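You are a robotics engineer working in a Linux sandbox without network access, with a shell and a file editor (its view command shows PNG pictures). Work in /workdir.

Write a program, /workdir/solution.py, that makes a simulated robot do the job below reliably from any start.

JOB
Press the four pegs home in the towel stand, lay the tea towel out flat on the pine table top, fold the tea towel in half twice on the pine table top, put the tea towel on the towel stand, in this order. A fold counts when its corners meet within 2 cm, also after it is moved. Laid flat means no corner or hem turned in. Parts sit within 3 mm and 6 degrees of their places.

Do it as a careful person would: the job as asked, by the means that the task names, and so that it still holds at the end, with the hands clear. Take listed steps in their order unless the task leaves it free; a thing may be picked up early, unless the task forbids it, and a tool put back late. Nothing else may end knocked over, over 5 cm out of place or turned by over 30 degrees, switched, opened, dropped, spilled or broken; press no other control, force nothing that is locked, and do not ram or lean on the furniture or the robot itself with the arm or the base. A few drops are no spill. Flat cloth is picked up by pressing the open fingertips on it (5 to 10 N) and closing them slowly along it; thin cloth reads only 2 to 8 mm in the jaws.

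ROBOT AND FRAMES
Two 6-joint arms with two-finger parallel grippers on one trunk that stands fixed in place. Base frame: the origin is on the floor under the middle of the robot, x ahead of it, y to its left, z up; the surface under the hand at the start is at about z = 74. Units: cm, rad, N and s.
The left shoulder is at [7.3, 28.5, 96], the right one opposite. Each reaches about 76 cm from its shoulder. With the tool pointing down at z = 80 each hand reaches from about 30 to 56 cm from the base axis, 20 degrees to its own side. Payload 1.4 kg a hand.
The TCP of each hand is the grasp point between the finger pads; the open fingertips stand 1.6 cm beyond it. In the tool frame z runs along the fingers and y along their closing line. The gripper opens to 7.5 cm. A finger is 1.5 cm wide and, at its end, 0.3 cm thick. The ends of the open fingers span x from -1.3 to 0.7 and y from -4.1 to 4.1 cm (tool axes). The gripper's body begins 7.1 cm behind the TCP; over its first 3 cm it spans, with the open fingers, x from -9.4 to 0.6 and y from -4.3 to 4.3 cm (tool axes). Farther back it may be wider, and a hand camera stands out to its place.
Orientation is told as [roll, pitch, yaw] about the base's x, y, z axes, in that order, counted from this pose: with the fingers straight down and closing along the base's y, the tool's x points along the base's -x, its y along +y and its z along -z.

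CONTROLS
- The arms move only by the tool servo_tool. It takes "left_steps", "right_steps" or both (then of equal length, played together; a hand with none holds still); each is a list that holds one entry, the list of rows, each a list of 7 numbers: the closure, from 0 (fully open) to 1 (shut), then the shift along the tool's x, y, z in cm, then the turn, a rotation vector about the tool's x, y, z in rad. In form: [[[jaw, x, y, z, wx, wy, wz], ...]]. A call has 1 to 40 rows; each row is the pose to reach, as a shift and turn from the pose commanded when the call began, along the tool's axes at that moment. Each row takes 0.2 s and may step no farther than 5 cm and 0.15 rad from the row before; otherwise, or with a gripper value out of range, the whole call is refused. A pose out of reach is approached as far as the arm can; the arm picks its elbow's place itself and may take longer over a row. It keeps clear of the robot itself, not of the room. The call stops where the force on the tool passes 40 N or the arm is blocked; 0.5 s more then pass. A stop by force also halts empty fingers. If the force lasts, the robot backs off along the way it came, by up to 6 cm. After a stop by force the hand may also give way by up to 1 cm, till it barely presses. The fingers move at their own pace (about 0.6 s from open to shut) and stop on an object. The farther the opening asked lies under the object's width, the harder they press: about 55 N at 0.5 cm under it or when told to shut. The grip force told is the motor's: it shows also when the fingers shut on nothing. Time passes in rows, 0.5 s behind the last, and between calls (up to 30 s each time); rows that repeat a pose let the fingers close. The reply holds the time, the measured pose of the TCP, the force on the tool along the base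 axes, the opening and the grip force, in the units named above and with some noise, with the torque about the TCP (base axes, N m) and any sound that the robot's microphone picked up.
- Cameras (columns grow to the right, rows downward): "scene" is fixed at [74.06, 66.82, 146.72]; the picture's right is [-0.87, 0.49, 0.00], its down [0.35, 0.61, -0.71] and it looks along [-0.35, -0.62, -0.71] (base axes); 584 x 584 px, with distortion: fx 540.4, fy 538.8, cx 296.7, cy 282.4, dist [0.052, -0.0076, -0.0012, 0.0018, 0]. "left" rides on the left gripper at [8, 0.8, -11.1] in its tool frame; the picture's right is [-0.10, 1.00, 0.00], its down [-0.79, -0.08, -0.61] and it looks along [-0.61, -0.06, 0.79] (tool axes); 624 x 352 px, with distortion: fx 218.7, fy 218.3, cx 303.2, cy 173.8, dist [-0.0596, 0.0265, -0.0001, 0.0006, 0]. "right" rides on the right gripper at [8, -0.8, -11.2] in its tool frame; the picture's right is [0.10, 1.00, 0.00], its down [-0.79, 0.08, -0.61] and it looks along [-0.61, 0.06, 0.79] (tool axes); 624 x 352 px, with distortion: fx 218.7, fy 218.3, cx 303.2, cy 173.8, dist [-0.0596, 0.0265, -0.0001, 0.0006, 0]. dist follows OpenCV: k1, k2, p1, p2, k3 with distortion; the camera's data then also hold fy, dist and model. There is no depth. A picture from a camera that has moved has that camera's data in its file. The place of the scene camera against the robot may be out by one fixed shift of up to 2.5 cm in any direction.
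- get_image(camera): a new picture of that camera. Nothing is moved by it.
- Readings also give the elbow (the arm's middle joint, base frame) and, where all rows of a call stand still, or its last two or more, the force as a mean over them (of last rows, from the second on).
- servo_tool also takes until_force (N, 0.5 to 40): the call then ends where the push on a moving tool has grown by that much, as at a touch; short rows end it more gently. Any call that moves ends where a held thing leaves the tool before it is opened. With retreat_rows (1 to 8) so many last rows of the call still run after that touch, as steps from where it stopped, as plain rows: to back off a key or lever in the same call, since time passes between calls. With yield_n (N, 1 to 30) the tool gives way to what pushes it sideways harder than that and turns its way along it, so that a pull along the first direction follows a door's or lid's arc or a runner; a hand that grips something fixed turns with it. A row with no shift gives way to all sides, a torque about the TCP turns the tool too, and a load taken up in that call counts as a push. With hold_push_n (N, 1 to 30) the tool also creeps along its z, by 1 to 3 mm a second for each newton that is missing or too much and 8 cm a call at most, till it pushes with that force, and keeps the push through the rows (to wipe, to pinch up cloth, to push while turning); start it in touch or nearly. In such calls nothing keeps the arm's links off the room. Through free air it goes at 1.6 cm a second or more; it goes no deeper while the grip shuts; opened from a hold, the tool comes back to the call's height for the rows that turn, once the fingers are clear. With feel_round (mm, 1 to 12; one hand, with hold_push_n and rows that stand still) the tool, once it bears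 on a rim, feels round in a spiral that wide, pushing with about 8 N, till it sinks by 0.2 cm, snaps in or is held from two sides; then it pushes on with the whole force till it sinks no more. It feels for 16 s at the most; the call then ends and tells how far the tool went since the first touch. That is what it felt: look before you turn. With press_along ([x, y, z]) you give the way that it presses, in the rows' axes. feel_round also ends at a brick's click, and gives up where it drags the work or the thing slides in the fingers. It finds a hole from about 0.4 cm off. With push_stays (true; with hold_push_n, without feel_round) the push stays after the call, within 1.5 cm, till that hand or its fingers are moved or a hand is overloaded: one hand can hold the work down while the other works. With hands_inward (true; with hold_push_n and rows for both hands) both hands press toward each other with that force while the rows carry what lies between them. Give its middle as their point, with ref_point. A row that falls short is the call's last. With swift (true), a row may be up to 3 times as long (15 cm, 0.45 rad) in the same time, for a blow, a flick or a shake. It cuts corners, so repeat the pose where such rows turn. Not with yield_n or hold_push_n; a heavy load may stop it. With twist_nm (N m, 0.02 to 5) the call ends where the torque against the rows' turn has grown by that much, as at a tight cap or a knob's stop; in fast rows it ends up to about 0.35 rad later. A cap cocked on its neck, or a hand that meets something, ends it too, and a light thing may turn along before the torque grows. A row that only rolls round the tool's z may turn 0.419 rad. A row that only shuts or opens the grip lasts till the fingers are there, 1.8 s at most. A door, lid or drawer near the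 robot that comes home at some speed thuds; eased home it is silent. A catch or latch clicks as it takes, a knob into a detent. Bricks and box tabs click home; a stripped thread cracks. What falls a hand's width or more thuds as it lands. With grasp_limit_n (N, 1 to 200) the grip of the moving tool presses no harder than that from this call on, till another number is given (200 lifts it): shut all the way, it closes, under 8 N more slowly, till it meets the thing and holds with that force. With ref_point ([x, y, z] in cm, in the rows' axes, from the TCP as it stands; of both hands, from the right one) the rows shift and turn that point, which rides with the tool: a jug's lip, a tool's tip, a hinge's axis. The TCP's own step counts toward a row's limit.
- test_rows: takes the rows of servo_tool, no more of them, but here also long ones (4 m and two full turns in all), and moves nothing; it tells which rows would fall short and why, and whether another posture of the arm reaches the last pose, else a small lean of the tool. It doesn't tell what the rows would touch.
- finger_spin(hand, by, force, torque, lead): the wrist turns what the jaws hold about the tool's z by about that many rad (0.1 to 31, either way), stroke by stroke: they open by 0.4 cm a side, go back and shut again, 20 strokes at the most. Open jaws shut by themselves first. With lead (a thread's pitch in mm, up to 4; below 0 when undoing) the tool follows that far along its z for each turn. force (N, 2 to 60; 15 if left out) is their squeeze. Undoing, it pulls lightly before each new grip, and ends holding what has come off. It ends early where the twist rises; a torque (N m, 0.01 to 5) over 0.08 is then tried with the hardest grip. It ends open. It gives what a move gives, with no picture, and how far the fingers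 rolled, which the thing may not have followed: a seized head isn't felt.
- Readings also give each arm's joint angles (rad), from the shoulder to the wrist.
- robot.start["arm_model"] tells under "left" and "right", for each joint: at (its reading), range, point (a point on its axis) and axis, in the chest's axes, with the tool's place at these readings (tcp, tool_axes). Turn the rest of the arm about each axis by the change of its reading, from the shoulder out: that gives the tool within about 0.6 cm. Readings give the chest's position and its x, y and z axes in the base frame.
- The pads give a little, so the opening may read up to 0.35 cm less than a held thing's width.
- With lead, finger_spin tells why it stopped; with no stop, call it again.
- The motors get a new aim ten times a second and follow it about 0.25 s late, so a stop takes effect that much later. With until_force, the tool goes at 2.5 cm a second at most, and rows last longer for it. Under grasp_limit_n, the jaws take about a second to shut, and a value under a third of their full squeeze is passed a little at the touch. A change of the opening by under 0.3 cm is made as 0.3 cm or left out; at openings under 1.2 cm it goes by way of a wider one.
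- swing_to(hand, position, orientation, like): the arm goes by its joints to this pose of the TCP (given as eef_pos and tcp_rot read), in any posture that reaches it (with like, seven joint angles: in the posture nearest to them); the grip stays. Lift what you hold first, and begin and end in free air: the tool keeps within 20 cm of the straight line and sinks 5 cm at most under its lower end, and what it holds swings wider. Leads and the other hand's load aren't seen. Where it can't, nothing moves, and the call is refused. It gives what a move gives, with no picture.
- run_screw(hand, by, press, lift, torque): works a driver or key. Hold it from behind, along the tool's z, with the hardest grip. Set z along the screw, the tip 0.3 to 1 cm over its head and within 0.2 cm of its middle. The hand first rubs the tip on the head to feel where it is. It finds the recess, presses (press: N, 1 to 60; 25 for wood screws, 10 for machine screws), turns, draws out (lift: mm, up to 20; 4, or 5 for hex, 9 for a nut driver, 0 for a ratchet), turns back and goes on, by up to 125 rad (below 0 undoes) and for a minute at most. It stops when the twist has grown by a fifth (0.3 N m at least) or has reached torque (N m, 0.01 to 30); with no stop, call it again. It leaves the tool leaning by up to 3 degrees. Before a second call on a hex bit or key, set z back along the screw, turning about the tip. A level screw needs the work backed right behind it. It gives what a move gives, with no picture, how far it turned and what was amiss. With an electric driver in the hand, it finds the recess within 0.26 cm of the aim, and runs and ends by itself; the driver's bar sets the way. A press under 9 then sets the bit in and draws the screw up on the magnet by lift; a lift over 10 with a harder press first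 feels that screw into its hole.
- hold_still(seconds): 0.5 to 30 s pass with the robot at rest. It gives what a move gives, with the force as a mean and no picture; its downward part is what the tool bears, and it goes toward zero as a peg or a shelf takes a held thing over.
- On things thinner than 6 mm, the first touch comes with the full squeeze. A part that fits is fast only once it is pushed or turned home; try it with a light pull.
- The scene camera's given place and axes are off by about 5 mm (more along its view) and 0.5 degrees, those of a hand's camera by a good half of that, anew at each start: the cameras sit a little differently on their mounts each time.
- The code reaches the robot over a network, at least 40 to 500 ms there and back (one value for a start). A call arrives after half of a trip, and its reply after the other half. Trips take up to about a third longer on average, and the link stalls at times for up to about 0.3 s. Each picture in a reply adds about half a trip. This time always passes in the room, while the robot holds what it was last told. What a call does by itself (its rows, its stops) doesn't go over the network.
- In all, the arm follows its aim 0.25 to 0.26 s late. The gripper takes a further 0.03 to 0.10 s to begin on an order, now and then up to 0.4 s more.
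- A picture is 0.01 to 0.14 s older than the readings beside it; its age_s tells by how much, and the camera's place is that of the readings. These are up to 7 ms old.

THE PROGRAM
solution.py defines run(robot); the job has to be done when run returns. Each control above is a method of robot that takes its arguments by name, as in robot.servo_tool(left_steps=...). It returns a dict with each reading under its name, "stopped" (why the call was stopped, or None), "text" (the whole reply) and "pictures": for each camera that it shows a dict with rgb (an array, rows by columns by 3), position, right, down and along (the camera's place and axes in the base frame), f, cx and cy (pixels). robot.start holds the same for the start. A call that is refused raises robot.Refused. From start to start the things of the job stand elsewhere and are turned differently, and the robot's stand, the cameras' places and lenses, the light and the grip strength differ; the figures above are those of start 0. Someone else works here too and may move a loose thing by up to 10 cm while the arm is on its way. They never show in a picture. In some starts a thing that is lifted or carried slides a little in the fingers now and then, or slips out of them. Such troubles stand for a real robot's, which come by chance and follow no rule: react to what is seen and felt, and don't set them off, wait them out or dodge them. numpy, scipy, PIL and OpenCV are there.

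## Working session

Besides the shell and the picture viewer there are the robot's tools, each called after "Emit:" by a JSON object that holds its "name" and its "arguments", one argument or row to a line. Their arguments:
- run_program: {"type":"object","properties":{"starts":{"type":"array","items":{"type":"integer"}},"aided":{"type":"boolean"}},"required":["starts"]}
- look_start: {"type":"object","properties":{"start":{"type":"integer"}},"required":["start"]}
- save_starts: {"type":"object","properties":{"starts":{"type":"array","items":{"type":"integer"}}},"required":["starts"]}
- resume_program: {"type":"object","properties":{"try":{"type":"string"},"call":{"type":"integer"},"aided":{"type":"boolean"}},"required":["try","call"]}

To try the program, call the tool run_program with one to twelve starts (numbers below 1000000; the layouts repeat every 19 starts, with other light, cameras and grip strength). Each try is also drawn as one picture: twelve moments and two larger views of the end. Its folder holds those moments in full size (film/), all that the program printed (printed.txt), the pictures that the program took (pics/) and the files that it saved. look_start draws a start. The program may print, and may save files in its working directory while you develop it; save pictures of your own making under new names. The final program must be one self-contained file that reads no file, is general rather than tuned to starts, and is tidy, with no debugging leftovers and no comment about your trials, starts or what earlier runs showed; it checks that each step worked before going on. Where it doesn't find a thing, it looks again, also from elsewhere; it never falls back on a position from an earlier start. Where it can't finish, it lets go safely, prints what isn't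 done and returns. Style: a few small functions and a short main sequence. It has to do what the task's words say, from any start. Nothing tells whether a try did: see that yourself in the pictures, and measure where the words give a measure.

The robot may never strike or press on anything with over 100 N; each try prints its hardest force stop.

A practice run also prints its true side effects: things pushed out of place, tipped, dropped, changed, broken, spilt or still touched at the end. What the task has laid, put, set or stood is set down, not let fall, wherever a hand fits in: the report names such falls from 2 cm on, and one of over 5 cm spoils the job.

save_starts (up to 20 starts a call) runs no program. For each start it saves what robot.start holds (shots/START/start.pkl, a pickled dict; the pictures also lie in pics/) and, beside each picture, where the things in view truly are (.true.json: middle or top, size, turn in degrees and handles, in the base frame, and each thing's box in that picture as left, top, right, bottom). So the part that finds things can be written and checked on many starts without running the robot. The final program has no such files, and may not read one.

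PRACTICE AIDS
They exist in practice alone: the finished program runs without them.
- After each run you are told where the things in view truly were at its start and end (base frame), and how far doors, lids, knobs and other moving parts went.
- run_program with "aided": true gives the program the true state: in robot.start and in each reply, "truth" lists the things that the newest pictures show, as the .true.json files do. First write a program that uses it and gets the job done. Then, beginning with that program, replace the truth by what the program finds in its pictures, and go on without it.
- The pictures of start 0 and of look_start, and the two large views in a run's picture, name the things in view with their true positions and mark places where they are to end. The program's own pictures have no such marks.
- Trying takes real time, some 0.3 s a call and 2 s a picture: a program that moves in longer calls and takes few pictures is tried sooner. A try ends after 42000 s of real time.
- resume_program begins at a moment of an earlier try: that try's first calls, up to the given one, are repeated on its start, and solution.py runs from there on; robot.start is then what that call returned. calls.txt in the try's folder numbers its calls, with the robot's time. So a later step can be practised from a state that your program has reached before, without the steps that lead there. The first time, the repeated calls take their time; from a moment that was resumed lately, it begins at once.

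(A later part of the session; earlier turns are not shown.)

```bash
cd /workdir; cat src/p3_find.py src/p4_cloth.py
```

```text
# ---------------------------------------------------------------- finding the stand and the pegs

def square(stand, half, z):
    """The corners of a square about the middle of a stand, which is given as x, y and heading."""
    return at(stand, z) + half * np.sqrt(2) * way(stand[2] + 45 + 90 * np.arange(4.0))


def on_board(values, points):
    """Points given about the middle of a board's top, for each row of values: x, y, z, heading and two tilts."""
    axes = Rotation.from_euler("zxy", values[:, 3:], degrees=True).as_matrix()
    return values[:, None, :3] + points @ axes.swapaxes(1, 2)


def fit_board(view, tilt):
    """The place of the stand's board as a view shows it, seemingly tilted by up to tilt; or None."""
    out = way(np.repeat(90 * np.arange(4.0), 14))
    rim = BOARD_HALF * out + np.tile(np.linspace(-1, 1, 14), 4)[:, None] * (BOARD_HALF - 0.7) * np.cross(UP, out)

    def outline(v):
        top = on_board(v, rim)
        facing = ((view.eye - top) * (on_board(v, rim + out) - top)).sum(-1) > 0
        return top - (BOARD - TABLE) * facing[..., None] * UP

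    found, _ = fit(view, outline, browner_inside, [54, 32, BOARD, 0, 0, 0], [17, 24, 0, 47, 0, 0], blur=6, count=9000)
    for blur in (4, 2):
        found, merit = fit(view, outline, browner_inside, found, [2.5, 2.5, 3, 5, tilt, tilt], blur)
    return found if merit > 0.4 else None


def find_stand(view):
    """The stand's x, y and heading, or None."""
    found = fit_board(view, 0)
    return None if found is None else np.r_[view.slide(found[:3], BOARD)[:2], found[3]]


def find_hole(view, guess, spread, least=0.45):
    """The middle of a hole near guess and at its height, or None."""
    rim = guess + HOLE_RADIUS * way(np.arange(0, 360, 10.0))
    shift, merit = fit(view, lambda v: rim + v[:, None], black_inside, [0, 0, 0], [spread, spread, 0], blur=1.5)
    return guess + shift if merit > least else None


def peg_outline(eye, middles, axes):
    """Outlines of pegs with these middles and directions."""
    axes = np.broadcast_to(unit(axes), middles.shape)
    side = PEG_RADIUS * unit(np.cross(axes, eye - middles))
    near, half = np.cross(side, axes), PEG_LENGTH / 2 - 0.05
    level = ((eye - middles) * axes).sum(1)[:, None]
    angles = np.linspace(0.25, np.pi - 0.25, 9)[:, None, None]
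    run = np.linspace(0.4 - half, half - 0.4, 11)[:, None, None]
    parts = []
    for end in (1, -1):
        bulge = end * np.sign(level + end * half) * near
        parts += [end * (side * np.cos(angles) - half * axes) + bulge * np.sin(angles), end * (run * axes - side)]
    return middles[:, None] + np.concatenate(parts).swapaxes(0, 1)


def peg_edge(inside, outside):
    """An edge with bare wood inside it."""
    red, green, blue = np.moveaxis(inside / (inside.sum(-1, keepdims=True) + 0.1), -1, 0)
    return any_edge(inside, outside) * np.clip((red - blue) / 0.06, 0, 1) * np.clip((0.2 - red + green) / 0.05, 0, 1)


def find_standing_peg(view, foot, spread, count=3000, least=0.12):
    """The foot of an upright peg within spread of foot and at its height, or None."""
    def outline(v):
        return peg_outline(view.eye, v, UP)

    rise = PEG_LENGTH / 2 * UP
    middle, _ = fit(view, outline, peg_edge, foot + rise, at(spread * np.ones(2), 0), count=count)
    middle, merit = fit(view, outline, peg_edge, middle, [0.6, 0.6, 0.6], blur=1.2, count=1000)
    return at(middle, foot[2]) if merit > least else None


def find_foot(view, foot):
    """Where the foot of the upright peg in the fingers shows, near the given place; that place if it doesn't."""
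    rim = np.roll(peg_outline(view.eye, (foot + PEG_LENGTH / 2 * UP)[None], UP)[0], 2, axis=0)[:13]
    shift, merit = fit(view, lambda v: rim + v[:, None], any_edge, [0, 0, 0], [0.7, 0.7, 0], blur=1.5, count=1000)
    return foot + shift if merit > 0.2 else foot


def find_miss(view, foot, hole):
    """The way from a peg's foot on the board to the hole under it, by the black crescent beside the foot."""
    away = unit(at(foot - view.eye, 0))
    axes, patch = np.array([away, np.cross(UP, away)]), np.float32([[3, 3], [3, -3], [-3, -3], [-3, 3]])
    corners = view.project(foot + patch @ axes).astype(np.float32)
    grid = np.stack(np.meshgrid(*map(np.arange, corners.min(0).round(), corners.max(0))), -1).astype(np.float32)
    u, v = np.moveaxis(cv2.perspectiveTransform(grid, cv2.getPerspectiveTransform(corners, patch)), -1, 0).astype(float)
    guess, distance = axes @ (hole - foot), away @ (foot - view.eye)
    used = ((np.hypot(u - guess[0], v - guess[1]) < 1.45) | (np.hypot(u, v) < 1.3)) & (u < 0.7)
    grey = sample(view.rgb.mean(2), grid)[used]
    grey, shade = grey / np.median(grey), np.exp(-(v / 0.7) ** 2)

    def drawn(edge, blur):
        return cv2.GaussianBlur(np.clip(0.5 - edge / (np.hypot(*np.gradient(edge)) + 1e-6), 0, 1), (0, 0), blur)

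    def misfit(x):
        du, dv = u - x[0], v - x[1]
        peg_rim = np.hypot(np.minimum(du, 0), dv) - PEG_RADIUS * (1 + np.maximum(du, 0) / distance)
        peg = drawn(peg_rim, x[4])
        board = 1 - drawn(np.minimum(peg_rim, np.hypot(du - x[2], dv - x[3]) - HOLE_RADIUS), x[4])
        tones = [peg * k for k in (1, v, v * v, shade)] + [board * k for k in (1, u, v, v * v, shade, u * shade)]
        tones, rest = np.stack(tones, -1)[used], grey - 0.13 * (1 - board - peg)[used]
        return np.r_[tones @ np.linalg.lstsq(tones, rest, rcond=None)[0] - rest, 2 * x[:2], 2 * (x[4] - 0.8)]

    bounds = [-1, -1, -3, -3, 0.4], [1, 1, 3, 3, 1.5]
    best = min((least_squares(misfit, [0, 0, *np.clip(start, -2, 2), 0.8], bounds=bounds, loss="soft_l1", f_scale=0.1,
                              x_scale=0.1, max_nfev=25) for start in (guess, [-0.3, 0.3], [-0.3, -0.3])),
               key=lambda result: result.cost)
    chamfer = 0.17 * min(distance / (view.eye - foot)[2], 1.6)
    log('   fit', best.x, best.cost)
    return (best.x[2:4] + [chamfer, 0]) @ axes


# ---------------------------------------------------------------- finding the towel and room to fold it

def redness(view, points):
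    """How much redder than the rest of the view it is at these points; not a number where they aren't seen."""
    red, green, blue = np.moveaxis(cv2.GaussianBlur(view.rgb, (0, 0), 0.6) + 12, -1, 0)
    image = np.where(view.hidden, np.nan, np.log(red * blue / green ** 2))
    return sample(image - np.nanpercentile(image, 30), view.project(points))


def towel_rim(views, middle, half, pitch):
    """The outline of the largest red patch within half of middle and at its height, and which points of it are sure.

    Later views fill in what the first one doesn't show."""
    steps = np.arange(-half, half, pitch)
    grid = middle + np.stack([*np.meshgrid(steps, steps), np.zeros((len(steps), len(steps)))], -1)
    red = reduce(lambda old, new: np.where(np.isnan(old), new, old), [redness(view, grid) for view in views])
    stripes = cv2.getStructuringElement(cv2.MORPH_ELLIPSE, (int(3.8 / pitch) | 1,) * 2)
    limit = max(0.5 * np.median(np.append(red[red > 0.3], 0.3)), 0.24)
    mask = cv2.morphologyEx(cv2.medianBlur(np.uint8(red > limit), 3), cv2.MORPH_CLOSE, stripes)
    patches = cv2.findContours(mask, cv2.RETR_EXTERNAL, cv2.CHAIN_APPROX_NONE)[0]
    columns, rows = max(patches, key=cv2.contourArea, default=np.zeros((0, 1, 2), int))[:, 0].T
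    unseen = cv2.dilate(np.uint8(np.isnan(red)), np.ones((7, 7)), borderValue=1)
    return grid[rows, columns], unseen[rows, columns] == 0


def matched(view, first, z):
    """The view pitched a little, so that the towel shows in it where it does in the first one."""
    grid = np.array([[(x, y, z) for x in range(30, 110)] for y in range(-45, 45)], float)
    red = np.minimum(redness(first, grid), 0.5)
    views = [view.corrected(motion(view.eye, angle * view.axes[0])) for angle in np.linspace(-0.06, 0.06, 17)]
    misfits = [np.nan_to_num(abs(np.minimum(redness(view, grid), 0.5) - red), nan=0.05).mean() for view in views]
    return views[np.argmin(misfits)]


def find_towel(views, z):
    """The towel's corners, anticlockwise from the near left one, and the area it covers; or None."""
    rim, sure = towel_rim(views, np.array([62, 0, z]), 58, 0.2)
    if len(rim) < 200 or not sure.all():
        return None
    corners = rim[(rim @ way(135 + 90 * np.arange(4)).T).argmax(0)]
    for k in 3 * [0, 1, 2, 3]:
        corners[k] = rim[(rim @ np.cross(corners[k - 3] - corners[k - 1], UP)).argmax()]
    nearest = np.argmin((corners + np.roll(corners, -1, 0))[:, 0])
    return np.roll(corners, -nearest, 0), cv2.contourArea(np.float32(rim[:, :2]))


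def find_corner(view, guess, inward, spread=4.0):
    """The tip of a corner within spread of guess and at its height, with the cloth lying towards inward; or None."""
    rim, sure = towel_rim([view], guess, spread + 8, 0.08)
    depths = np.where(norm(rim - guess) < spread + 0.5, rim @ way(inward), np.inf)
    if not np.isfinite(depths).any():
        return None
    close = norm(rim - rim[depths.argmin()]) < 1
    tip = rim[close & (depths < depths.min() + 0.2)].mean(0)
    return tip if sure[close].all() and norm(tip - guess) < spread else None


def find_tray(view):
    """The corners of the empty tray, or None."""
    rim = np.concatenate([np.linspace(a, b, 14)[1:-1] for a, b in zip(TRAY, np.roll(TRAY, -1, 0))])
    found, merit = fit(view, lambda v: on_board(v, rim), black_inside, [40, -27, TABLE + 1, 0, 0, 0],
                       [10, 15, 0, 25, 0, 0], blur=5, count=9000)
    return on_board(found[None], TRAY)[0] if merit > 0.2 else None


def find_edge(view):
    """How far ahead the table's near edge is, or None."""
    def outline(v):
        return np.array([[(x, y, TABLE) for y in range(-30, -4)] + [(90, 0, TABLE)] for x in v[:, 0]])

    found, merit = fit(view, outline, lambda inside, outside: black_inside(outside, inside), [31], [8], count=200)
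    return found[0] + 0.25 if merit > 0.3 else None
```

```bash
cd /workdir; cat src/p6_cell.py src/p7_pegs.py
```

```text
# ---------------------------------------------------------------- the workplace

class Cell:
    """Both arms, the scene camera and what is known of the stand."""

    def __init__(self, robot):
        self.robot, self.left, self.right = robot, Arm(robot, "left"), Arm(robot, "right")
        self.scene_error, self.stand = (np.eye(4), np.zeros(3)), None

    def scene(self):
        return View(self.robot.get_image(camera="scene")["pictures"]["scene"]).corrected(*self.scene_error)

    def park(self, *arms, jaw=None):
        move({arm: [arm.outward(at([29, 0.85 * arm.root[1]], 99), 10)] for arm in arms}, jaw)
        for arm in arms:
            arm.anchor()

    def make_way(self, arm):
        """Takes an arm out to its side, so that the other one can work in the middle."""
        arm.move(arm.outward(at([32, 1.3 * arm.root[1]], 96), 5))
        arm.anchor()

    def stand_views(self):
        yield self.scene()
        for place, tilt in (([30, 26, 104], 20), ([36, 42, 106], 25), ([38, 14, 102], 20)):
            self.left.move(self.left.outward(place, tilt))
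            yield self.left.look()

    def locate_stand(self):
        for view in self.stand_views():
            self.stand = find_stand(view)
            if self.stand is not None:
                return self.stand
        raise Trouble("the stand is not to be seen")


def sight_holes(view, tilt):
    board = fit_board(view, tilt)
    guesses = [] if board is None else on_board(board[None], square([0, 0, 0], HOLE_HALF, 0))[0]
    holes = [find_hole(view, guess, 1.6, least=0.25) for guess in guesses]
    return np.array([hole for hole in holes if hole is not None]).reshape(-1, 3)


def solve_mounts(stand, sightings):
    """Fits the stand, a twist for each of the three cameras and a shift for each picture to the holes seen."""
    def misses(values):
        holes = square(values[:3], HOLE_HALF, BOARD)
        twists, shifts = values[3:12].reshape(3, 3), values[12:].reshape(-1, 3)
        errors = [twists / [[0.008], [0.07], [0.07]]]
        for (camera, error, view, seen), shift in zip(sightings, shifts):
            nearest = holes[norm(seen[:, None] - square(stand, HOLE_HALF, BOARD)).argmin(1)]
            errors += [(view.corrected(error(twists[camera]), shift).project(nearest) - view.project(seen)) / 0.5,
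                       shift / (0.3 if camera else 1.5)]
        return np.concatenate([np.ravel(error) for error in errors])

    result = least_squares(misses, np.r_[stand, np.zeros(9 + 3 * len(sightings))], loss="soft_l1", x_scale="jac")
    log('shifts', result.x[15:])
    return result.x[:3], result.x[3:12].reshape(3, 3), result.x[12:15], result.cost


def calibrate(cell):
    """Measures from the stand's holes how the scene camera and the wrists truly sit."""
    left, right = cell.left, cell.right
    for veer in (0, -14, 14):
        cell.park(left, right, jaw=1.0)
        stand, sightings = cell.locate_stand(), []
        for arm, place, tilt in ((right, [35, stand[1] - 32, 100], 32), (right, [42, stand[1] - 29, 94], 42),
                                 (left, [30, stand[1] - 9, 101], 17), (left, [35, stand[1] + 10, 97], 20)):
            if arm is left:
                cell.park(right)
            facing = heading(at(stand, 0) - place) + veer
            arm.move((np.array(place), lean(facing, tilt) @ hand(facing)))
            view = arm.look()
            sightings.append((1 + (arm is right), partial(arm.error, *arm.reading()), view, sight_holes(view, 8)))
        cell.park(left)
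        view = cell.scene()
        sightings.insert(0, (0, partial(motion, view.eye), view, sight_holes(view, 0)))
        stand, twists, shift, cost = solve_mounts(stand, sightings)
        counts = [len(sighting[3]) for sighting in sightings]
        log("calibration", stand, np.degrees(twists), shift, cost, counts, truth('towel stand')[:1] and truth('towel stand')[0]['centre'])
        if cost < 45 and min(sum(counts[1:3]), sum(counts[3:])) >= 5:
            cell.stand, cell.scene_error = stand, (motion(view.eye, twists[0]), shift)
            left.twist, right.twist = twists[1:]
            return
    raise Trouble("the cameras could not be matched to the stand")


def log(*a):
    pass


# ---------------------------------------------------------------- the pegs

GRIP_HEIGHT = 4.0
TRAY_FLOOR = TABLE + 0.4
RELAY = np.array([40.0, -4.0, TABLE])


def holds_peg(arm):
    return 1.4 < arm.width() < 2.1


def over_peg(arm, foot, height, tilt):
    """The pose that puts the middle of the pads on the upright through foot, so high above it."""
    point, turn = arm.outward(foot + height * UP, tilt)
    return point + 0.6 * turn[:, 0], turn


def take_standing_peg(arm, foot, tilt):
    """Grips an upright peg. Gives where its foot is in the tool's axes."""
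    for height, spread in ((11.5, 2.2), (8.0, 1.0)):
        arm.move(over_peg(arm, foot, height, tilt), jaw=0.5)
        foot = find_standing_peg(arm.look(), foot, spread)
        if foot is None:
            raise Trouble("the peg is no longer where it was")
    arm.move(over_peg(arm, foot, GRIP_HEIGHT, tilt), step=2)
    arm.grip(1.0)
    point, turn = arm.pose()
    arm.drop = (turn.T @ (foot - point)) * [1, 0, 1]
    return arm.drop


def carrying(arm, drop, foot, tilt):
    """The pose that brings the held peg's foot, at drop in the tool's axes, to this place."""
    if not holds_peg(arm):
        raise Trouble("the peg is not in the fingers")
    turn = arm.outward(foot, tilt)[1]
    return foot - turn @ drop, turn


def stand_peg(arm, drop, tilt):
    """Stands the held peg between the two hands."""
    arm.move(carrying(arm, drop, RELAY + 3 * UP, tilt))
    arm.look(); log("carried", arm.width(), pegs_near(arm))
    arm.move(carrying(arm, drop, RELAY - 0.7 * UP, tilt), step=1)
    arm.grip(0.5)
    arm.shift(8 * UP, step=2)


def peg_in_tray(arm):
    for place in ([41, -24], [41, -35], [45, -29], [42, -15]):
        arm.move(arm.outward(at(place, 92), -4), jaw=0.5)
        foot = find_standing_peg(arm.look(), at(place, TRAY_FLOOR), np.array([7.5, 10]), count=12000, least=0.62)
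        if foot is not None:
            return foot
    raise Trouble("no peg is to be seen")


def peg_at_relay(cell):
    cell.right.move(over_peg(cell.right, RELAY, 14, 5), jaw=0.5)
    foot = find_standing_peg(cell.right.look(), RELAY, 4.0, count=8000, least=0.5)
    cell.park(cell.right)
    return foot


def fetch_peg(cell):
    """The right hand brings a peg from the tray to the left one. Gives its foot."""
    right = cell.right
    foot = peg_in_tray(right)
    drop = take_standing_peg(right, foot, 5)
    right.shift(7 * UP, step=2)
    right.move((at(RELAY, right.goal()[0][2]), right.outward(RELAY, 5)[1]))
    stand_peg(right, drop, 5)
    foot = find_standing_peg(right.look(), RELAY, 2.0)
    cell.park(right)
    if foot is None:
        raise Trouble("the peg did not stay upright")
    return foot


def held_foot(arm, drop):
    point, turn = arm.pose()
    return point + turn @ drop


def touch_down(arm, point, turn):
    """Comes down on point always by the same way, so that friction and play in the joints leave the same error."""
    out, aside = unit(at(point - arm.root, 0)), turn[:, 1]
    arm.move((at(arm.goal()[0], point[2] + 2.4), turn), (point + 2.6 * UP - 1.5 * out + 1.3 * aside, turn),
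             (point + 1.3 * UP, turn), (point + 0.6 * UP, turn), (point - 0.1 * UP, turn),
             arm.pressing(point - 0.3 * UP, turn, 3.0), step=1.6)


def press_home(arm, turn, level):
    """Tries the peg with a light push and, if it sinks under level, presses until it snaps. Tells whether it is in."""
    start, arm.sounds = arm.pose()[0], ""
    for force in (13, 22, 31):
        with contextlib.suppress(Trouble):
            arm.move(arm.pressing(start - 0.5 * UP, turn, force), step=2.5, rest=2, patience=0)
        z = arm.pose()[0][2]
        arm.move(arm.pressing(at(start, level - 0.8), turn, 1.0), step=3)
        log("press", force, z - level, arm.pose()[0][2] - level)
        if "snap" in arm.sounds or arm.pose()[0][2] > level - 0.35:
            break
    return "snap" in arm.sounds or arm.pose()[0][2] < level - 0.35


def work_peg_in(arm, drop, hole, tilt):
    """Sets the held peg a little beyond the hole, sees the miss, and corrects it until the peg goes home."""
    point, turn = carrying(arm, drop, hole + 0.9 * unit(at(hole - arm.root, 0)), tilt)
    level, first, aims = 0, hole, []
    for _ in range(10):
        touch_down(arm, point, turn)
        foot, height = held_foot(arm, drop), arm.pose()[0][2]
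        miss = find_miss(arm.look(), foot, at(hole, foot[2]))
        level, hole = max(level, height), foot + miss
        log("peck", miss, 'foot', foot - first, 'hole', hole - first, 'land', arm.pose()[0] - point, arm.width(), pegs_near(arm))
        if not holds_peg(arm) or norm((hole - first)[:2]) > 1.3:
            break
        if (height < level - 0.15 or norm(miss) < 0.22) and press_home(arm, turn, level):
            return True
        aims.append(point + miss)
        point = np.mean(aims[-3:], axis=0)
    return False


def insert_peg(cell, foot, hole):
    arm = cell.left
    tilt = arm.least_tilt(hole + (GRIP_HEIGHT + 2.5) * UP, 10)
    drop = take_standing_peg(arm, foot, tilt)
    arm.shift(4 * UP, step=2)
    point, turn = arm.pose()
    drop = turn.T @ (find_foot(arm.look(), held_foot(arm, drop)) - point)
    log("held", drop, tilt, pegs_near(arm))
    out = unit(at(hole - arm.root, 0))
    above = carrying(arm, drop, hole + 5.5 * UP - (tilt - 10) / 12 * out, tilt)
    arm.move((at(arm.goal()[0], above[0][2]), arm.goal()[1]), above)
    hole = find_hole(arm.look(), hole, 2.5)
    if hole is not None:
        arm.move(carrying(arm, drop, hole + 2.5 * UP, tilt))
        hole = find_hole(arm.look(), hole, 1.2)
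    if hole is None or not work_peg_in(arm, drop, hole, tilt):
        arm.move((at(arm.goal()[0], above[0][2]), arm.goal()[1]), carrying(arm, drop, RELAY + 7 * UP, tilt))
        stand_peg(arm, drop, tilt)
        raise Trouble("the peg did not go into its hole")
    log('home', held_foot(arm, drop) - hole)
    arm.grip(0.5)
    arm.move((arm.goal()[0] + 3 * UP - out, above[1]), above, step=2)
    arm.look(); log('DONE', pegs_near(arm))
    cell.park(arm)


def stand_back(cell):
    """Puts down what the hands hold, raises them and takes them out of the way."""
    for arm in (cell.left, cell.right):
        with contextlib.suppress(Trouble, cell.robot.Refused):
            point, turn = arm.pose()
            arm.move((at(point, max(point[2], TABLE + 14)), turn), jaw=None if holds_peg(arm) else 0.5, step=2)
            if holds_peg(arm):
                stand_peg(arm, arm.drop, 5 if arm is cell.right else 20)
            cell.park(arm)


def press_pegs(cell):
    empty, failures = list(np.argsort(norm(square(cell.stand, HOLE_HALF, BOARD) - cell.left.root))), 0
    while empty:
        try:
            foot = (peg_at_relay(cell) if failures else None)
            foot = fetch_peg(cell) if foot is None else foot
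            insert_peg(cell, foot, square(cell.locate_stand(), HOLE_HALF, BOARD)[empty[-1]])
            empty.pop()
        except Trouble as trouble:
            log('RETRY', trouble)
            failures += 1
            stand_back(cell)
            if failures > 4:
                raise
```

```bash
cd /workdir; cat dev/c.sh build.sh dev/debug.py dev/spy.py dev/su.py dev/t35.py dev/t36.py dev/t37.py dev/t38.py dev/mk.py dev/ed.py
```

```text
#!/bin/bash
# c.sh ["experiment body"]: build src + diagnostics (+ resume experiment)
cd /workdir
if [ -n "$1" ]; then sed -n '1,/^    return cell/p' dev/clib.py > dev/var.py; printf 'def experiment(robot):\n    %s\n' "$1" >> dev/var.py; ./build.sh dev/spy.py dev/var.py; else ./build.sh dev/spy.py; fi
#!/bin/bash
cd /workdir; cat src/p*.py dev/debug.py "$@" > solution.py; python3 -m py_compile solution.py; date


# ---- dev wrapper
import pickle, time, traceback
np.set_printoptions(precision=2, suppress=True, linewidth=200)
DBG = dict(n=0, clock=0, truth=None, fits=[], views=[], calls=0)
LOG = open('log.txt', 'w')
def truth(name):
    return [t for t in DBG['truth'] or [] if t['name'] == name and 'centre' in t]
def log(*a):
    print(f"{DBG['clock']:6.1f} c{DBG['calls']} p{DBG['n']}", *[round(float(x), 2) if isinstance(x, (float, np.floating)) else (x.round(2).tolist() if isinstance(x, np.ndarray) else x) for x in a], file=LOG, flush=True)
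def note(view, outline, merit, x):
    DBG['fits'].append((DBG['n'], view.project(outline), float(merit), np.array(x)))
class Spy:
    def __init__(s, robot): s.r = robot; s.start = robot.start; s.Refused = robot.Refused; DBG['truth'] = robot.start.get('truth')
    def __getattr__(s, name):
        def f(**kw):
            r = getattr(s.r, name)(**kw); DBG['clock'] = r.get('clock', DBG['clock']); DBG['calls'] += 1
            if name == 'get_image': DBG['truth'] = r.get('truth')
            w = [r.get(h + '_gripper_width') for h in ('left', 'right')]; o = DBG.get('w', w); DBG['w'] = [b if a is None else a for a, b in zip(w, o)]
            if any(a is not None and b is not None and 0.05 < b < 0.9 and a < 0.9 and abs(a - b) > 0.025 for a, b in zip(w, o)): log('  width', o, w, r.get('left_finger_force'), r.get('right_finger_force'))
            if r.get('heard') or r.get('stopped'): log('  !!', name, r.get('heard'), r.get('stopped'))
            for k in r:
                if 'out of reach' in k: log('  !!', k, r[k])
            return r
        return f
def _spy_view(f):
    def g(self, *a, **k):
        v = f(self, *a, **k); DBG['n'] += 1
        d = dict(v.__dict__); d['rgb'] = v.rgb.astype(np.uint8); d['truth'] = DBG['truth']; d['clock'] = DBG['clock']
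        if isinstance(self, Arm): d['pose'] = self.pose(); d['width'] = self.width(); d['q'] = self.state[self.side + '_joint angles']; d['read'] = self.reading()
        pickle.dump(d, open(f"v{DBG['n']:03d}_{getattr(self, 'side', 'scene')}.pkl", 'wb'))
        return v
    return g
Arm.look = _spy_view(Arm.look); Cell.scene = _spy_view(Cell.scene)
_run = run
def run(robot):
    t = time.time()
    try:
        (experiment if 'experiment' in globals() else _run)(Spy(robot))
    except Exception:
        log(traceback.format_exc()); print(traceback.format_exc().splitlines()[-1][:150])
    pickle.dump(DBG['fits'], open('fits.pk', 'wb')); print('real s', int(time.time() - t))
def pegs_near(arm):
    P = truth('pine peg')
    if not P: return ''
    p, R = arm.pose(); t = min(P, key=lambda t: norm(t['centre'] - p)); c = np.array(t['centre']); S = truth('towel stand'); d = ''
    if S:
        H = square([*S[0]['centre'][:2], S[0]['yaw']], HOLE_HALF, BOARD); d = H[norm(H - c).argmin()] - c; d = d[:2].round(2).tolist() if norm(d[:2]) < 3 else ''
    return f"[true {t['centre']} tilt {t['tilt']} inhand {(R.T @ (c - p)).round(1).tolist()} tohole {d}]"


# ---- cloth diagnostics
import json
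OUT = open('data.jsonl', 'w')
def rec(kind, **k):
    print(json.dumps(dict(kind=kind, n=DBG['n'], c=DBG['calls']) | {a: (np.round(b, 2).tolist() if isinstance(b, (np.ndarray, float, list)) else b) for a, b in k.items()}), file=OUT, flush=True)
def towel():
    T = truth('tea towel'); return T[0] if T else None
def rel(c, o, t): return (np.array(c) - o) @ np.array([way(t), way(t + 90), UP]).T
def spread(c): return norm(c[:, None] - c).max()
def peek():
    DBG['cell'].scene(); T = towel()
    if T is None: DBG['cell'].left.look(); T = towel()
    return T
def wrap(name, after):
    f = globals()[name]
    def g(*a, **k):
        r = f(*a, **k)
        try: after(r, *a, **k)
        except Exception: log('spy failed', name, traceback.format_exc().splitlines()[-1])
        return r
    globals()[name] = g
_init = Cell.__init__
def _keep(self, robot): _init(self, robot); DBG['cell'] = self
Cell.__init__ = _keep
def _corner(r, view, guess, inward, spread=4):
    T = towel(); c = np.array(T['own_corners']); near = [i for i in range(4) if norm(c[i] - guess) < 8]; P = c[near] if near else np.array(T['corners'])[[norm(np.array(T['corners']) - guess).argmin()]]
    rec('corner', which=''.join('ABCD'[i] for i in near) or 'K', inward=round(float(inward)), found=None if r is None else r[:2], true=rel(P, at(guess if r is None else r, 74), inward))
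wrap('find_corner', _corner)
def _held(kind, arms):
    T = peek(); c = np.array(T['own_corners'])
    for a in arms:
        a.look(); q = (c - a.tip()) @ a.pose()[1]; rec(kind, side=a.side, w=a.width(), jaws=q[norm(q) < 7], **DBG['before'])
wrap('pinch', lambda r, arm, *a: _held('pinch', [arm]))
_scoop = scoop
def scoop(arm, lip, inward, side):
    c = np.array((towel() or peek())['own_corners']); q = rel(c, lip, inward)
    try:
        r = _scoop(arm, lip, inward, side)
    finally:
        DBG['before'] = dict(at=q[norm(q) < 6], lean=round(float(np.degrees(np.arccos(-arm.goal()[1][2, 2]))))); _held('face', [arm])
    rec('reach', r=rel(r, lip, inward)[:2]); return r
_pat = iron_corner
def iron_corner(arm, corner, inward, facing):
    c0 = np.array(peek()['own_corners']); _pat(arm, corner, inward, facing); arm.look(); T = towel() or peek(); c = np.array(T['own_corners'])
    if T['lies_open'] > 0.8: rec('iron0', z0=float(c0[0, 2] - 74), z=c[:, 2] - 74)
    elif norm(c[0] - c[1]) > 15: rec('iron1', AD=rel(c[0], c[3], inward + 45), BC=rel(c[1], c[2], inward + 45), top=T['top_z'] - 74, rimz=np.array(T['corners'])[:, 2] - 74)
    else: rec('iron2', at=rel(c, c[2], inward), w0=float(spread(c0)), w1=float(spread(c)), top=T['top_z'] - 74)
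def _laid(r, cell, tips, course):
    T = peek(); c = np.array(T['own_corners'])
    if norm(c[0] - c[1]) > 15: rec('fold1', AD=rel(c[0], c[3], course), BC=rel(c[1], c[2], course), D=c[3] - [0, 0, 74], course=float(course))
    else: rec('fold2', miss=rel(c, c[1:3].mean(0), course), worst=float(spread(c)), S=c[1:3].mean(0) - [0, 0, 74], course=float(course), rim=np.array(T['corners'])[:, :2])
wrap('lay_onto', _laid)
def _flat(r, corners, area):
    T = peek(); c = np.array(T['own_corners']); rec('flat', ok=bool(r), seen=norm(corners - np.roll(corners, -1, 0)), area=area / 1360, open=T['lies_open'], top=T['top_z'] - 74, sides=norm(c - np.roll(c, -1, 0)), z=c[:, 2] - 74)
wrap('lies_flat', _flat)
wrap('folding_spot', lambda r, cell: rec('spot', spot=r, stand=cell.stand))
wrap('find_edge', lambda r, view: rec('edge', x=r and float(r)))
wrap('find_tray', lambda r, view: rec('tray', off=None if r is None else r.mean(0) - truth('peg tray')[0]['centre']))
def _end(r, cell, *a):
    T = peek(); c = np.array(T['own_corners']); rec('end', miss=rel(c, c.mean(0), cell.stand[2]), worst=float(spread(c)), centre=np.array(T['centre']) - at(cell.stand, BOARD), open=T['lies_open'])
wrap('put_on_stand', _end)
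_close = close_slowly
def close_slowly(arm, pose):
    arm.look(); T = towel() or peek(); c = np.array(T['own_corners']); R = arm.pose()[1]; q = rel(c, arm.tip(), heading(-R[:, 0]))
    DBG['before'] = dict(at=q[norm(q) < 5], roll=round(float(np.degrees(np.arcsin(R[2, 1]))), 1), tilt=round(float(np.degrees(np.arcsin(R[2, 0])))), open=arm.width())
    _close(arm, pose)
_let = let_go
def let_go(cell, *arms):
    for a in arms:
        a.look(); T = towel() or peek(); c = np.array(T['own_corners']); R = a.pose()[1]; t = heading(R[:, 2]); near = [i for i in range(4) if norm(c[i] - a.tip()) < 6]
        rec('release', side=a.side, which=''.join('ABCD'[i] for i in near), jaws=((c - a.tip()) @ R)[near], at=rel(c[near], at(a.tip(), 74), t), h=float(a.tip()[2] - 74), miss=rel(a.tip(), DBG.get('tips', {}).get(a, a.tip()), t), t=round(float(t)), lean=round(float(np.degrees(np.arccos(-R[2, 2])))))
    together({arm: arm.goal() for arm in arms}, jaw=0.72); arms[0].look(); c1 = np.array((towel() or peek())['own_corners'])
    _let(cell, *arms); c2 = np.array(peek()['own_corners']); rec('flop', opened=c1 - c, backed=c2 - c1)
_slide = slide
def slide(arm, start, vector, *a):
    c0 = np.array((towel() or peek())['own_corners']); _slide(arm, start, vector, *a); arm.look(); c = np.array((towel() or peek())['own_corners'])
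    rec('slide', asked=vector[:2], went=c - c0)
_settle = settle
def settle(tips, *a, **k): DBG['tips'] = tips; _settle(tips, *a, **k)
# su.py RUN: one line per start
import sys,glob,json,numpy as np
def g(v): return '['+' '.join(map(g,v))+']' if isinstance(v,list) else '%.1f'%v
for d in sorted(glob.glob('/workdir/runs/'+sys.argv[1]+'*'),key=lambda x:int(x.split('start')[-1])):
    L=[json.loads(l) for l in open(d+'/data.jsonl')]; o=[]
    for j in L:
        k=j['kind']
        if k=='flat': o.append(('F' if j['ok'] else 'notF')+'%.1f/%.1f'%(j['sides'][0],min(j['sides'][1],j['sides'][3])))
        if k=='iron1': o.append('AD'+g(j['AD'])+' BC'+g(j['BC']))
        if k=='face': o.append('w%.2f z'%j['w']+g([q[2] for q in j['jaws']]))
        if k=='fold2': o.append('f2 %.1f '%j['worst']+g(j['miss']))
        if k=='iron2': o.append('i%.1f'%j['w1'])
        if k=='end': o.append('END %.1f '%j['worst']+g(j['centre'][:2]))
    print(d.split('start')[-1],' '.join(o))
# t35.py RUN..: fold 1 error parts, in (course, course+90)
exec(open('/workdir/dev/dv.py').read())
def own(v): return np.array([t for t in v.truth if t['name']=='tea towel'][0]['own_corners'])
def g(v): return '['+' '.join('%4.1f'%x for x in v)+']'
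for run in sys.argv[1:]:
  for d in sorted(glob.glob(f'/workdir/runs/{run}*'),key=lambda x:int(x.split('start')[-1])):
    r=d.split('/')[-1]; L=[json.loads(l) for l in open(d+'/data.jsonl')]
    for i,j in enumerate(L):
        if j['kind']=='fold1':
            ks=[q for q in L[:i] if q['kind']=='corner'][-2:]; rel=[q for q in L[:i] if q['kind']=='release'][-2:]; M=np.array([way(j['course']),way(j['course']+90),UP]).T
            c0=own(saved(r,ks[1]['n'])); c2=own(saved(r,j['n'])); s=r[:3]+' '+r[9:].rjust(2); it=[q for q in L[i:] if q['kind']=='iron1']
            for k,q,a,b,nm in ((ks[0],rel[1],0,3,'AD'),(ks[1],rel[0],1,2,'BC')):
                v=saved(r,q['n']); c1=own(v); tip=v.pose[0]+1.6*v.pose[1][:,2]
                s+=' | see'+g(((at(k['found'],74)-c0[b])@M)[:2])+' tip'+g(((tip-c1[b])@M)[:2])+' z%4.1f x%4.1f'%(q['jaws'][0][2],q['jaws'][0][0])+' flop'+g(((c2[a]-tip)@M)[:2])+' end'+g(it[0][nm] if it else j[nm])
            print(s); break
# t36.py RUN..: fold 2 error parts, in (course, course+90)
exec(open('/workdir/dev/dv.py').read())
def own(v): return np.array([t for t in v.truth if t['name']=='tea towel'][0]['own_corners'])
def g(v): return '['+' '.join('%4.1f'%x for x in v)+']'
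for run in sys.argv[1:]:
  for d in sorted(glob.glob(f'/workdir/runs/{run}*'),key=lambda x:int(x.split('start')[-1])):
    r=d.split('/')[-1]; L=[json.loads(l) for l in open(d+'/data.jsonl')]
    for i,j in enumerate(L):
        if j['kind']=='fold2' and j['worst']<4:
            k=[q for q in L[:i] if q['kind']=='corner'][-2]; ql,qr=[[q for q in L[:i] if q['kind']=='release' and q['side']==s][-1] for s in ('left','right')]; M=np.array([way(j['course']),way(j['course']+90),UP]).T
            c0=own(saved(r,k['n'])); c2=own(saved(r,j['n'])); v=saved(r,qr['n']); c1=own(v); tip=v.pose[0]+1.6*v.pose[1][:,2]; f=[q for q in L[:i] if q['kind']=='face'][-1]
            vl=saved(r,ql['n']); tl=vl.pose[0]+1.6*vl.pose[1][:,2]; e=[q for q in L[:i] if q['kind']=='corner'][-1]
            print(r[:3],r[9:].rjust(2),'co%.0f'%j['course'],'see'+g(((at(k['found'],74)-c0[2])@M)[:2]),'drag'+g(((c2[2]-c0[2])@M)[:2]),'tip-seen'+g(((tip-at(k['found'],74))@M)[:2]),'h%.1f'%qr['h'],'Djaw'+g(np.array(f['jaws'][-1])[[0,2]]),'flopD'+g(((c2[3]-tip)@M)[:2]),'A'+g(((c2[0]-tip)@M)[:2]),'left-K'+g(((tl-at(e['found'],74))@M)[:2]),'D-C'+g(((c2[3]-c2[2])@M)[:2])); break
exec(open('/workdir/dev/dv.py').read())
def T(v): return [t for t in v.truth if t['name']=='tea towel'][0]
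ims=[]
for run in sys.argv[1:]:
  for d in sorted(glob.glob(f'/workdir/runs/{run}*'),key=lambda x:int(x.split('start')[-1])):
    r=d.split('/')[-1]; L=[json.loads(l) for l in open(d+'/data.jsonl')]
    for i,j in enumerate(L):
        if j['kind']=='fold2' and j['worst']<4:
            k=[q for q in L[:i] if q['kind']=='corner'][-2]; qr=[q for q in L[:i] if q['kind']=='release' and q['side']=='right'][-1]; o=[]; co=j['course']; C0=None
            for n in (k['n'],qr['n'],j['n']):
                v=saved(r,n); t=T(v); c=np.array(t['own_corners']); Q=np.array(t['corners']); C0=c[2] if C0 is None else C0
                o.append('L%.1f drag%.1f'%(((Q-c[2])@way(co)).max(),(c[2]-C0)@way(co))+(' d%.1f'%((v.pose[0]+1.6*v.pose[1][:,2]-c[2])@way(co)) if 'scene' not in v.name else ''))
            v=saved(r,qr['n']); c=np.array(T(v)['own_corners']); f=find_corner(v,at(k['found'],74),co+45,3.5)
            print(r,'x%.1f'%C0[0],' | '.join(o),None if f is None else ((f-c[2])@np.array([way(co),way(co+90)]).T).round(1))
            ims.append(tile2(v,[v.project(c)]+([] if f is None else [v.project(f[None])+d for d in ([0,0],[1,0],[0,1])]),r[4:],170,(310,110,60))); break
show(ims[-7:],7)
exec(open('/workdir/dev/dv.py').read())
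def T(v): return [t for t in v.truth if t['name']=='tea towel'][0]
for run in sys.argv[1:]:
  for d in sorted(glob.glob(f'/workdir/runs/{run}*'),key=lambda x:int(x.split('start')[-1])):
    r=d.split('/')[-1]; L=[json.loads(l) for l in open(d+'/data.jsonl')]
    for i,j in enumerate(L):
        if j['kind']=='fold1':
            ks=[q for q in L[:i] if q['kind']=='corner'][-2:]; rel=[q for q in L[:i] if q['kind']=='release'][-2:]; co=j['course']; M=np.array([way(co),way(co+90)]).T; o=[]
            for k,q,b,s in ((ks[0],rel[1],3,-45),(ks[1],rel[0],2,45)):
                v=saved(r,q['n']); c=np.array(T(v)['own_corners']); f=find_corner(v,at(k['found'],74),co+s,4.5); tip=v.pose[0]+1.6*v.pose[1][:,2]
                o.append('-' if f is None else 'err%s tip-seen%s'%(((f-c[b])@M).round(1),((tip-f)@M).round(1)))
            it=[q for q in L[i:] if q['kind']=='iron1']
            print(r[:3],r[9:],*o,'L%.1f'%((np.array(T(saved(r,ks[1]['n']))['corners'])-c[3])@way(co)).max(),it and (it[0]['AD'][:2],it[0]['BC'][:2])); break
# mk.py RUN_start "experiment file": build a resume experiment with that try's calibration
import sys,re,subprocess
log=open(f'/workdir/runs/{sys.argv[1]}/log.txt').read(); m=re.findall(r'calibration (\[.*?\]) (\[\[.*?\]\]) (\[.*?\])',log)[-1]
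lib=open('/workdir/dev/clib.py').read(); lib=lib[lib.index('def resumed'):lib.index('    return cell')+16]
body=open(sys.argv[2]).read() if sys.argv[2].endswith('.py') else 'def experiment(robot):\n    cell = resumed(robot)\n    '+sys.argv[2]+'\n'
open('/workdir/dev/var.py','w').write(f'\n\nCAL = {{0: ({", ".join(m)})}}\n'+lib.replace('start=None','start=0')+'\n'+'\n'.join(sys.argv[3:])+'\n'+body)
subprocess.run(['/workdir/build.sh','dev/spy.py','dev/var.py'])
def sub(p,*pairs):
    s=open(p).read()
    for a,b in pairs:
        assert s.count(a)==1,(p,a,s.count(a)); s=s.replace(a,b)
    open(p,'w').write(s)
def swap(p,first,next_,new):
    s=open(p).read(); a=s.index(first); b=s.index(next_,a+1) if next_ else len(s); open(p,'w').write(s[:a]+new+s[b:])
```

```bash
cd /workdir; cat dev/pi2.py; python3 dev/pi2.py 094 090 | cut -c1-900; python3 dev/t35.py 094; python3 dev/t36.py 094
```

```text
# pi2.py RUN... : all corner pinches, sorted by effective inset
import json,glob,sys
for side in ('right','left'):
    R=[]
    for r in sys.argv[1:]:
        for d in glob.glob(f'/workdir/runs/{r}*'):
            L=[json.loads(l) for l in open(d+'/data.jsonl')]; k=0
            for j in L:
                if j['kind']=='fold1': break
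                if j['kind']=='flat': k+=1
                if j['kind']=='pinch' and j['side']==side and j['jaws'] and j['at']:
                    R.append((min(k,1),j['open']/2-j['at'][0][1],j['at'][0][0],j['at'][0][2],j['jaws'][0][2],j['jaws'][0][0],j['w'],j['roll'],j['tilt']))
    for k in (0,1):
        print(side,'pinch',k+1,'inset/x/h>z,w')
        print(' | '.join('%.1f %.1f %.1f>%.1f %.2f'%(r[1],r[2],r[3],r[4],r[6]) for r in sorted(R) if r[0]==k))
right pinch 1 inset/x/h>z,w
1.3 1.1 0.1>-0.8 0.11 | 1.5 0.5 0.2>-0.8 0.14 | 1.6 0.8 0.3>-0.9 0.15 | 1.7 0.5 0.1>-0.8 0.11 | 1.7 0.4 0.2>-0.9 0.13 | 1.8 0.5 0.1>-0.8 0.13 | 1.8 0.0 0.4>-1.0 0.13 | 1.9 0.6 0.2>-0.9 0.14 | 2.0 0.6 0.2>-0.8 0.12 | 2.0 0.5 0.1>-0.8 0.11 | 2.0 0.5 0.2>-0.9 0.12 | 2.1 0.3 0.2>-1.1 0.17 | 2.1 0.4 0.1>-0.8 0.13 | 2.2 0.5 0.1>-0.8 0.13 | 2.2 0.3 0.2>-0.9 0.15 | 2.3 0.1 0.1>0.1 0.18 | 2.3 0.6 0.2>-0.9 0.17 | 2.3 0.3 0.2>-0.0 0.19 | 2.3 0.6 0.1>-0.8 0.16 | 2.3 -0.3 0.5>-0.9 0.12 | 2.3 0.1 0.0>-1.4 0.18 | 2.6 0.5 0.2>-1.5 0.18
right pinch 2 inset/x/h>z,w
1.5 0.9 0.2>-0.7 0.12 | 1.6 0.8 0.2>-0.8 0.12 | 1.7 0.5 0.5>-0.9 0.13 | 1.8 -0.0 0.2>-0.9 0.13 | 1.8 0.5 0.3>-0.9 0.14 | 1.9 0.5 0.5>-1.0 0.11 | 1.9 0.5 0.3>-0.8 0.13 | 2.0 0.1 0.4>-0.8 0.13 | 2.1 0.5 0.2>0.1 0.19 | 2.1 0.3 0.2>-0.9 0.13 | 2.1 0.4 0.3>-1.0 0.16 | 2.1 -0.3 0.4>-1.2 0.18 | 2.1 0.0 1.0>-1.0 0.16 | 2.1 0.3 0.2>-1.2 0.16 | 2.1 -0.0 0.3>-0.1 0.21 | 2.1 0.3 0.6>-0.4 0.17 | 2.2 0.3 0.1>-0.8 0.15 | 2.2 -0.1 0.1>-0.1 0.21 | 2.2 0.1 1.1>-1.9 0.17 | 2.4 0.4 0.3>-1.5 0.16 | 2.4 0.3 0.8>-0.4 0.18 | 2.5 0.1 0.1>-1.5 0.18 | 2.8 -1.8 0.6>-0.3 0.15
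left pinch 1 inset/x/h>z,w
2.0 0.6 -0.0>1.6 0.00 | 2.0 0.8 -0.1>-1.1 0.16 | 2.1 0.2 0.1>1.4 0.00 | 2.2 0.1 0.0>-0.2 0.15 | 2.2 -0.4 -0.0>-0.1 0.16 | 2.2 0.2 0.1>-0.2 0.16 | 2.3 -0.1 0.4>-0.2 0.15 | 2.4 -0.5 -0.0>0.1 0.17 | 2.4 -0.5 -0.2>0.9 0.00 | 2.4 -0.1 0.2>-0.4 0.15 | 2.5 -0.5 -0.2>0.1 0.17 | 2.5 0.2 0.1>-0.8 0.17 | 2.6 -0.1 -0.1>-0.6 0.16 | 2.6 -0.4 -0.1>0.2 0.15 | 2.6 -0.4 0.6>-0.2 0.16 | 2.6 0.1 -0.2>0.8 0.00 | 2.6 -0.2 -0.1>0.1 0.14 | 2.7 0.2 -0.0>-0.1 0.18 | 2.7 -0.4 0.6>-0.8 0.19 | 2.7 -0.2 -0.0>-0.1 0.14 | 2.7 -0.1 -0.1>-0.6 0.17 | 2.7 -0.1 0.1>0.1 0.17 | 2.7 0.2 0.1>-0.0 0.16 | 2.8 0.2 -0.1>0.3 0.16 | 2.8 0.1 -0.1>-0.4 0.17 | 3.1 0.2 0.1>-1.2 0.19
left pinch 2 inset/x/h>z,w
2.0 0.8 -0.0>-0.8 0.13 | 2.1 0.1 0.0>1.1 0.00 | 2.1 0.3 -0.0>-0.1 0.15 | 2.2 -0.5 -0.2>0.0 0.14 | 2.2 0.1 0.0>1.3 0.00 | 2.2 -0.3 -0.1>-0.4 0.00 | 2.2 0.2 0.1>-1.1 0.19 | 2.3 -0.4 -0.0>-0.1 0.16 | 2.3 0.2 0.0>-0.2 0.16 | 2.3 -0.3 -0.1>-0.5 0.17 | 2.3 0.2 0.1>-0.2 0.16 | 2.3 -0.5 -0.2>0.1 0.16 | 2.3 -0.5 0.1>-0.1 0.15 | 2.3 -0.4 -0.2>-0.2 0.17 | 2.4 -0.3 0.4>-0.3 0.16 | 2.4 -0.2 -0.3>0.3 0.15 | 2.4 -0.4 -0.1>0.0 0.15 | 2.4 0.0 0.0>0.3 0.14 | 2.5 0.3 0.1>0.2 0.16 | 2.6 -0.1 -0.0>0.0 0.17 | 2.6 -0.7 -0.1>-0.1 0.16 | 2.6 -0.3 -0.0>0.4 0.15 | 2.6 -0.2 -0.2>-0.8 0.17 | 2.7 -0.0 -0.0>-0.1 0.15 | 2.8 -0.0 -0.2>-0.8 0.16 | 2.9 0.1 0.1>-1.0 0.19
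094 20 | see[-0.4  0.1] tip[ 2.3 -1.3] z-0.1 x-0.1 flop[-0.7  1.2] end[ 1.3  0.3  0.4] | see[ 0.2 -0.3] tip[ 1.6  1.6] z-0.9 x-0.4 flop[-0.1 -0.7] end[ 1.5  0.9  0.7]
094 22 | see[-0.4 -0.0] tip[ 2.5 -1.3] z 0.1 x-0.1 flop[-0.6  1.0] end[ 1.7  0.2  0.5] | see[ 0.3 -0.2] tip[ 2.0  1.6] z-0.9 x-0.5 flop[-0.0 -0.9] end[ 1.9  0.8  0.6]
094 29 | see[-0.5 -0.2] tip[ 2.2 -1.6] z 0.4 x-0.3 flop[-0.8  1.2] end[ 1.2  0.3  0.5] | see[-0.0 -0.3] tip[ 1.5  1.7] z-0.9 x-0.6 flop[-0.0 -1.4] end[ 1.6  0.5  0.5]
094 32 | see[-0.4 -0.1] tip[ 2.3 -1.4] z-0.7 x 0.5 flop[-1.3  1.4] end[ 0.4  0.3  0.7] | see[ 0.7 -0.0] tip[ 3.6  2.0] z-1.1 x-0.3 flop[-3.0 -0.7] end[ 0.6  1.3  0.8]
094 33 | see[-0.6  0.1] tip[ 2.1 -1.2] z 0.5 x-0.1 flop[-0.9  1.0] end[ 1.3  0.1  0.5] | see[ 0.1 -0.7] tip[ 1.8  1.2] z-1.1 x-0.0 flop[-0.6 -0.4] end[ 1.5  0.6  0.9]
094 35 | see[-0.2  0.4] tip[ 2.3 -0.6] z-0.1 x-0.1 flop[-4.7 -0.7] end[-3.3 -1.1  0.0] | see[ 0.4  0.1] tip[ 5.3  1.8] z-0.0 x-0.4 flop[-4.2 -1.4] end[ 1.0  0.6  0.2]
094 36 | see[-0.6 -0.4] tip[ 3.0 -1.6] z 0.1 x 0.3 flop[-1.1  1.3] end[ 2.0  0.4  0.7] | see[ 0.9 -0.2] tip[ 2.5  1.6] z-1.0 x-0.2 flop[-0.5 -0.7] end[ 2.0  0.9  0.7]
094 37 | see[-0.4 -0.0] tip[ 2.4 -1.2] z 0.3 x-0.0 flop[-0.2  1.1] end[ 2.3  0.4  0.6] | see[ 1.0  0.2] tip[ 2.5  1.9] z-1.0 x-0.0 flop[-0.4 -0.9] end[ 1.9  1.1  1.0]
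094 20 co-17 see[ 0.2  0.4] drag[-0.5  0.2] tip-seen[ 1.8  1.1] h1.8 Djaw[ 1.0 -2.0] flopD[-2.7 -0.8] A[-2.4 -0.3] left-K[ 1.7 -2.3] D-C[-0.2  0.6]
094 22 co-24 see[ 0.4  0.2] drag[-1.9  0.0] tip-seen[ 1.5  0.9] h1.8 Djaw[ 0.5 -1.7] flopD[-2.2 -1.4] A[-2.7  0.1] left-K[ 1.3 -2.0] D-C[ 1.6 -0.3]
094 29 co-15 see[ 0.4  0.3] drag[-1.4  0.1] tip-seen[ 1.9  0.6] h1.8 Djaw[ 0.8 -2.3] flopD[-2.4 -1.7] A[-2.1 -1.0] left-K[ 1.8 -3.0] D-C[ 1.3 -0.8]
094 32 co-16 see[ 0.2  0.3] drag[-2.3 -0.0] tip-seen[ 2.0  1.1] h1.9 Djaw[ 1.3 -1.7] flopD[-2.6 -2.1] A[-3.0 -2.1] left-K[ 1.8 -2.7] D-C[ 1.9 -0.7]
094 33 co-24 see[ 0.4  0.2] drag[-1.4  0.0] tip-seen[ 1.3  0.9] h1.8 Djaw[ 0.9 -1.6] flopD[-2.2 -1.7] A[-2.8 -0.3] left-K[ 1.6 -2.3] D-C[ 0.9 -0.6]
094 36 co-18 see[ 0.5  0.5] drag[-0.9  0.1] tip-seen[ 1.8  1.0] h1.8 Djaw[ 1.0 -2.2] flopD[-2.5 -1.0] A[-2.6  0.2] left-K[ 1.8 -3.3] D-C[ 0.6  0.3]
094 37 co-14 see[ 0.5  0.1] drag[-1.3 -0.0] tip-seen[ 1.8  0.6] h1.7 Djaw[-0.1 -1.9] flopD[-2.0 -1.3] A[-2.3  0.7] left-K[ 1.7 -2.9] D-C[ 1.7 -0.5]
```

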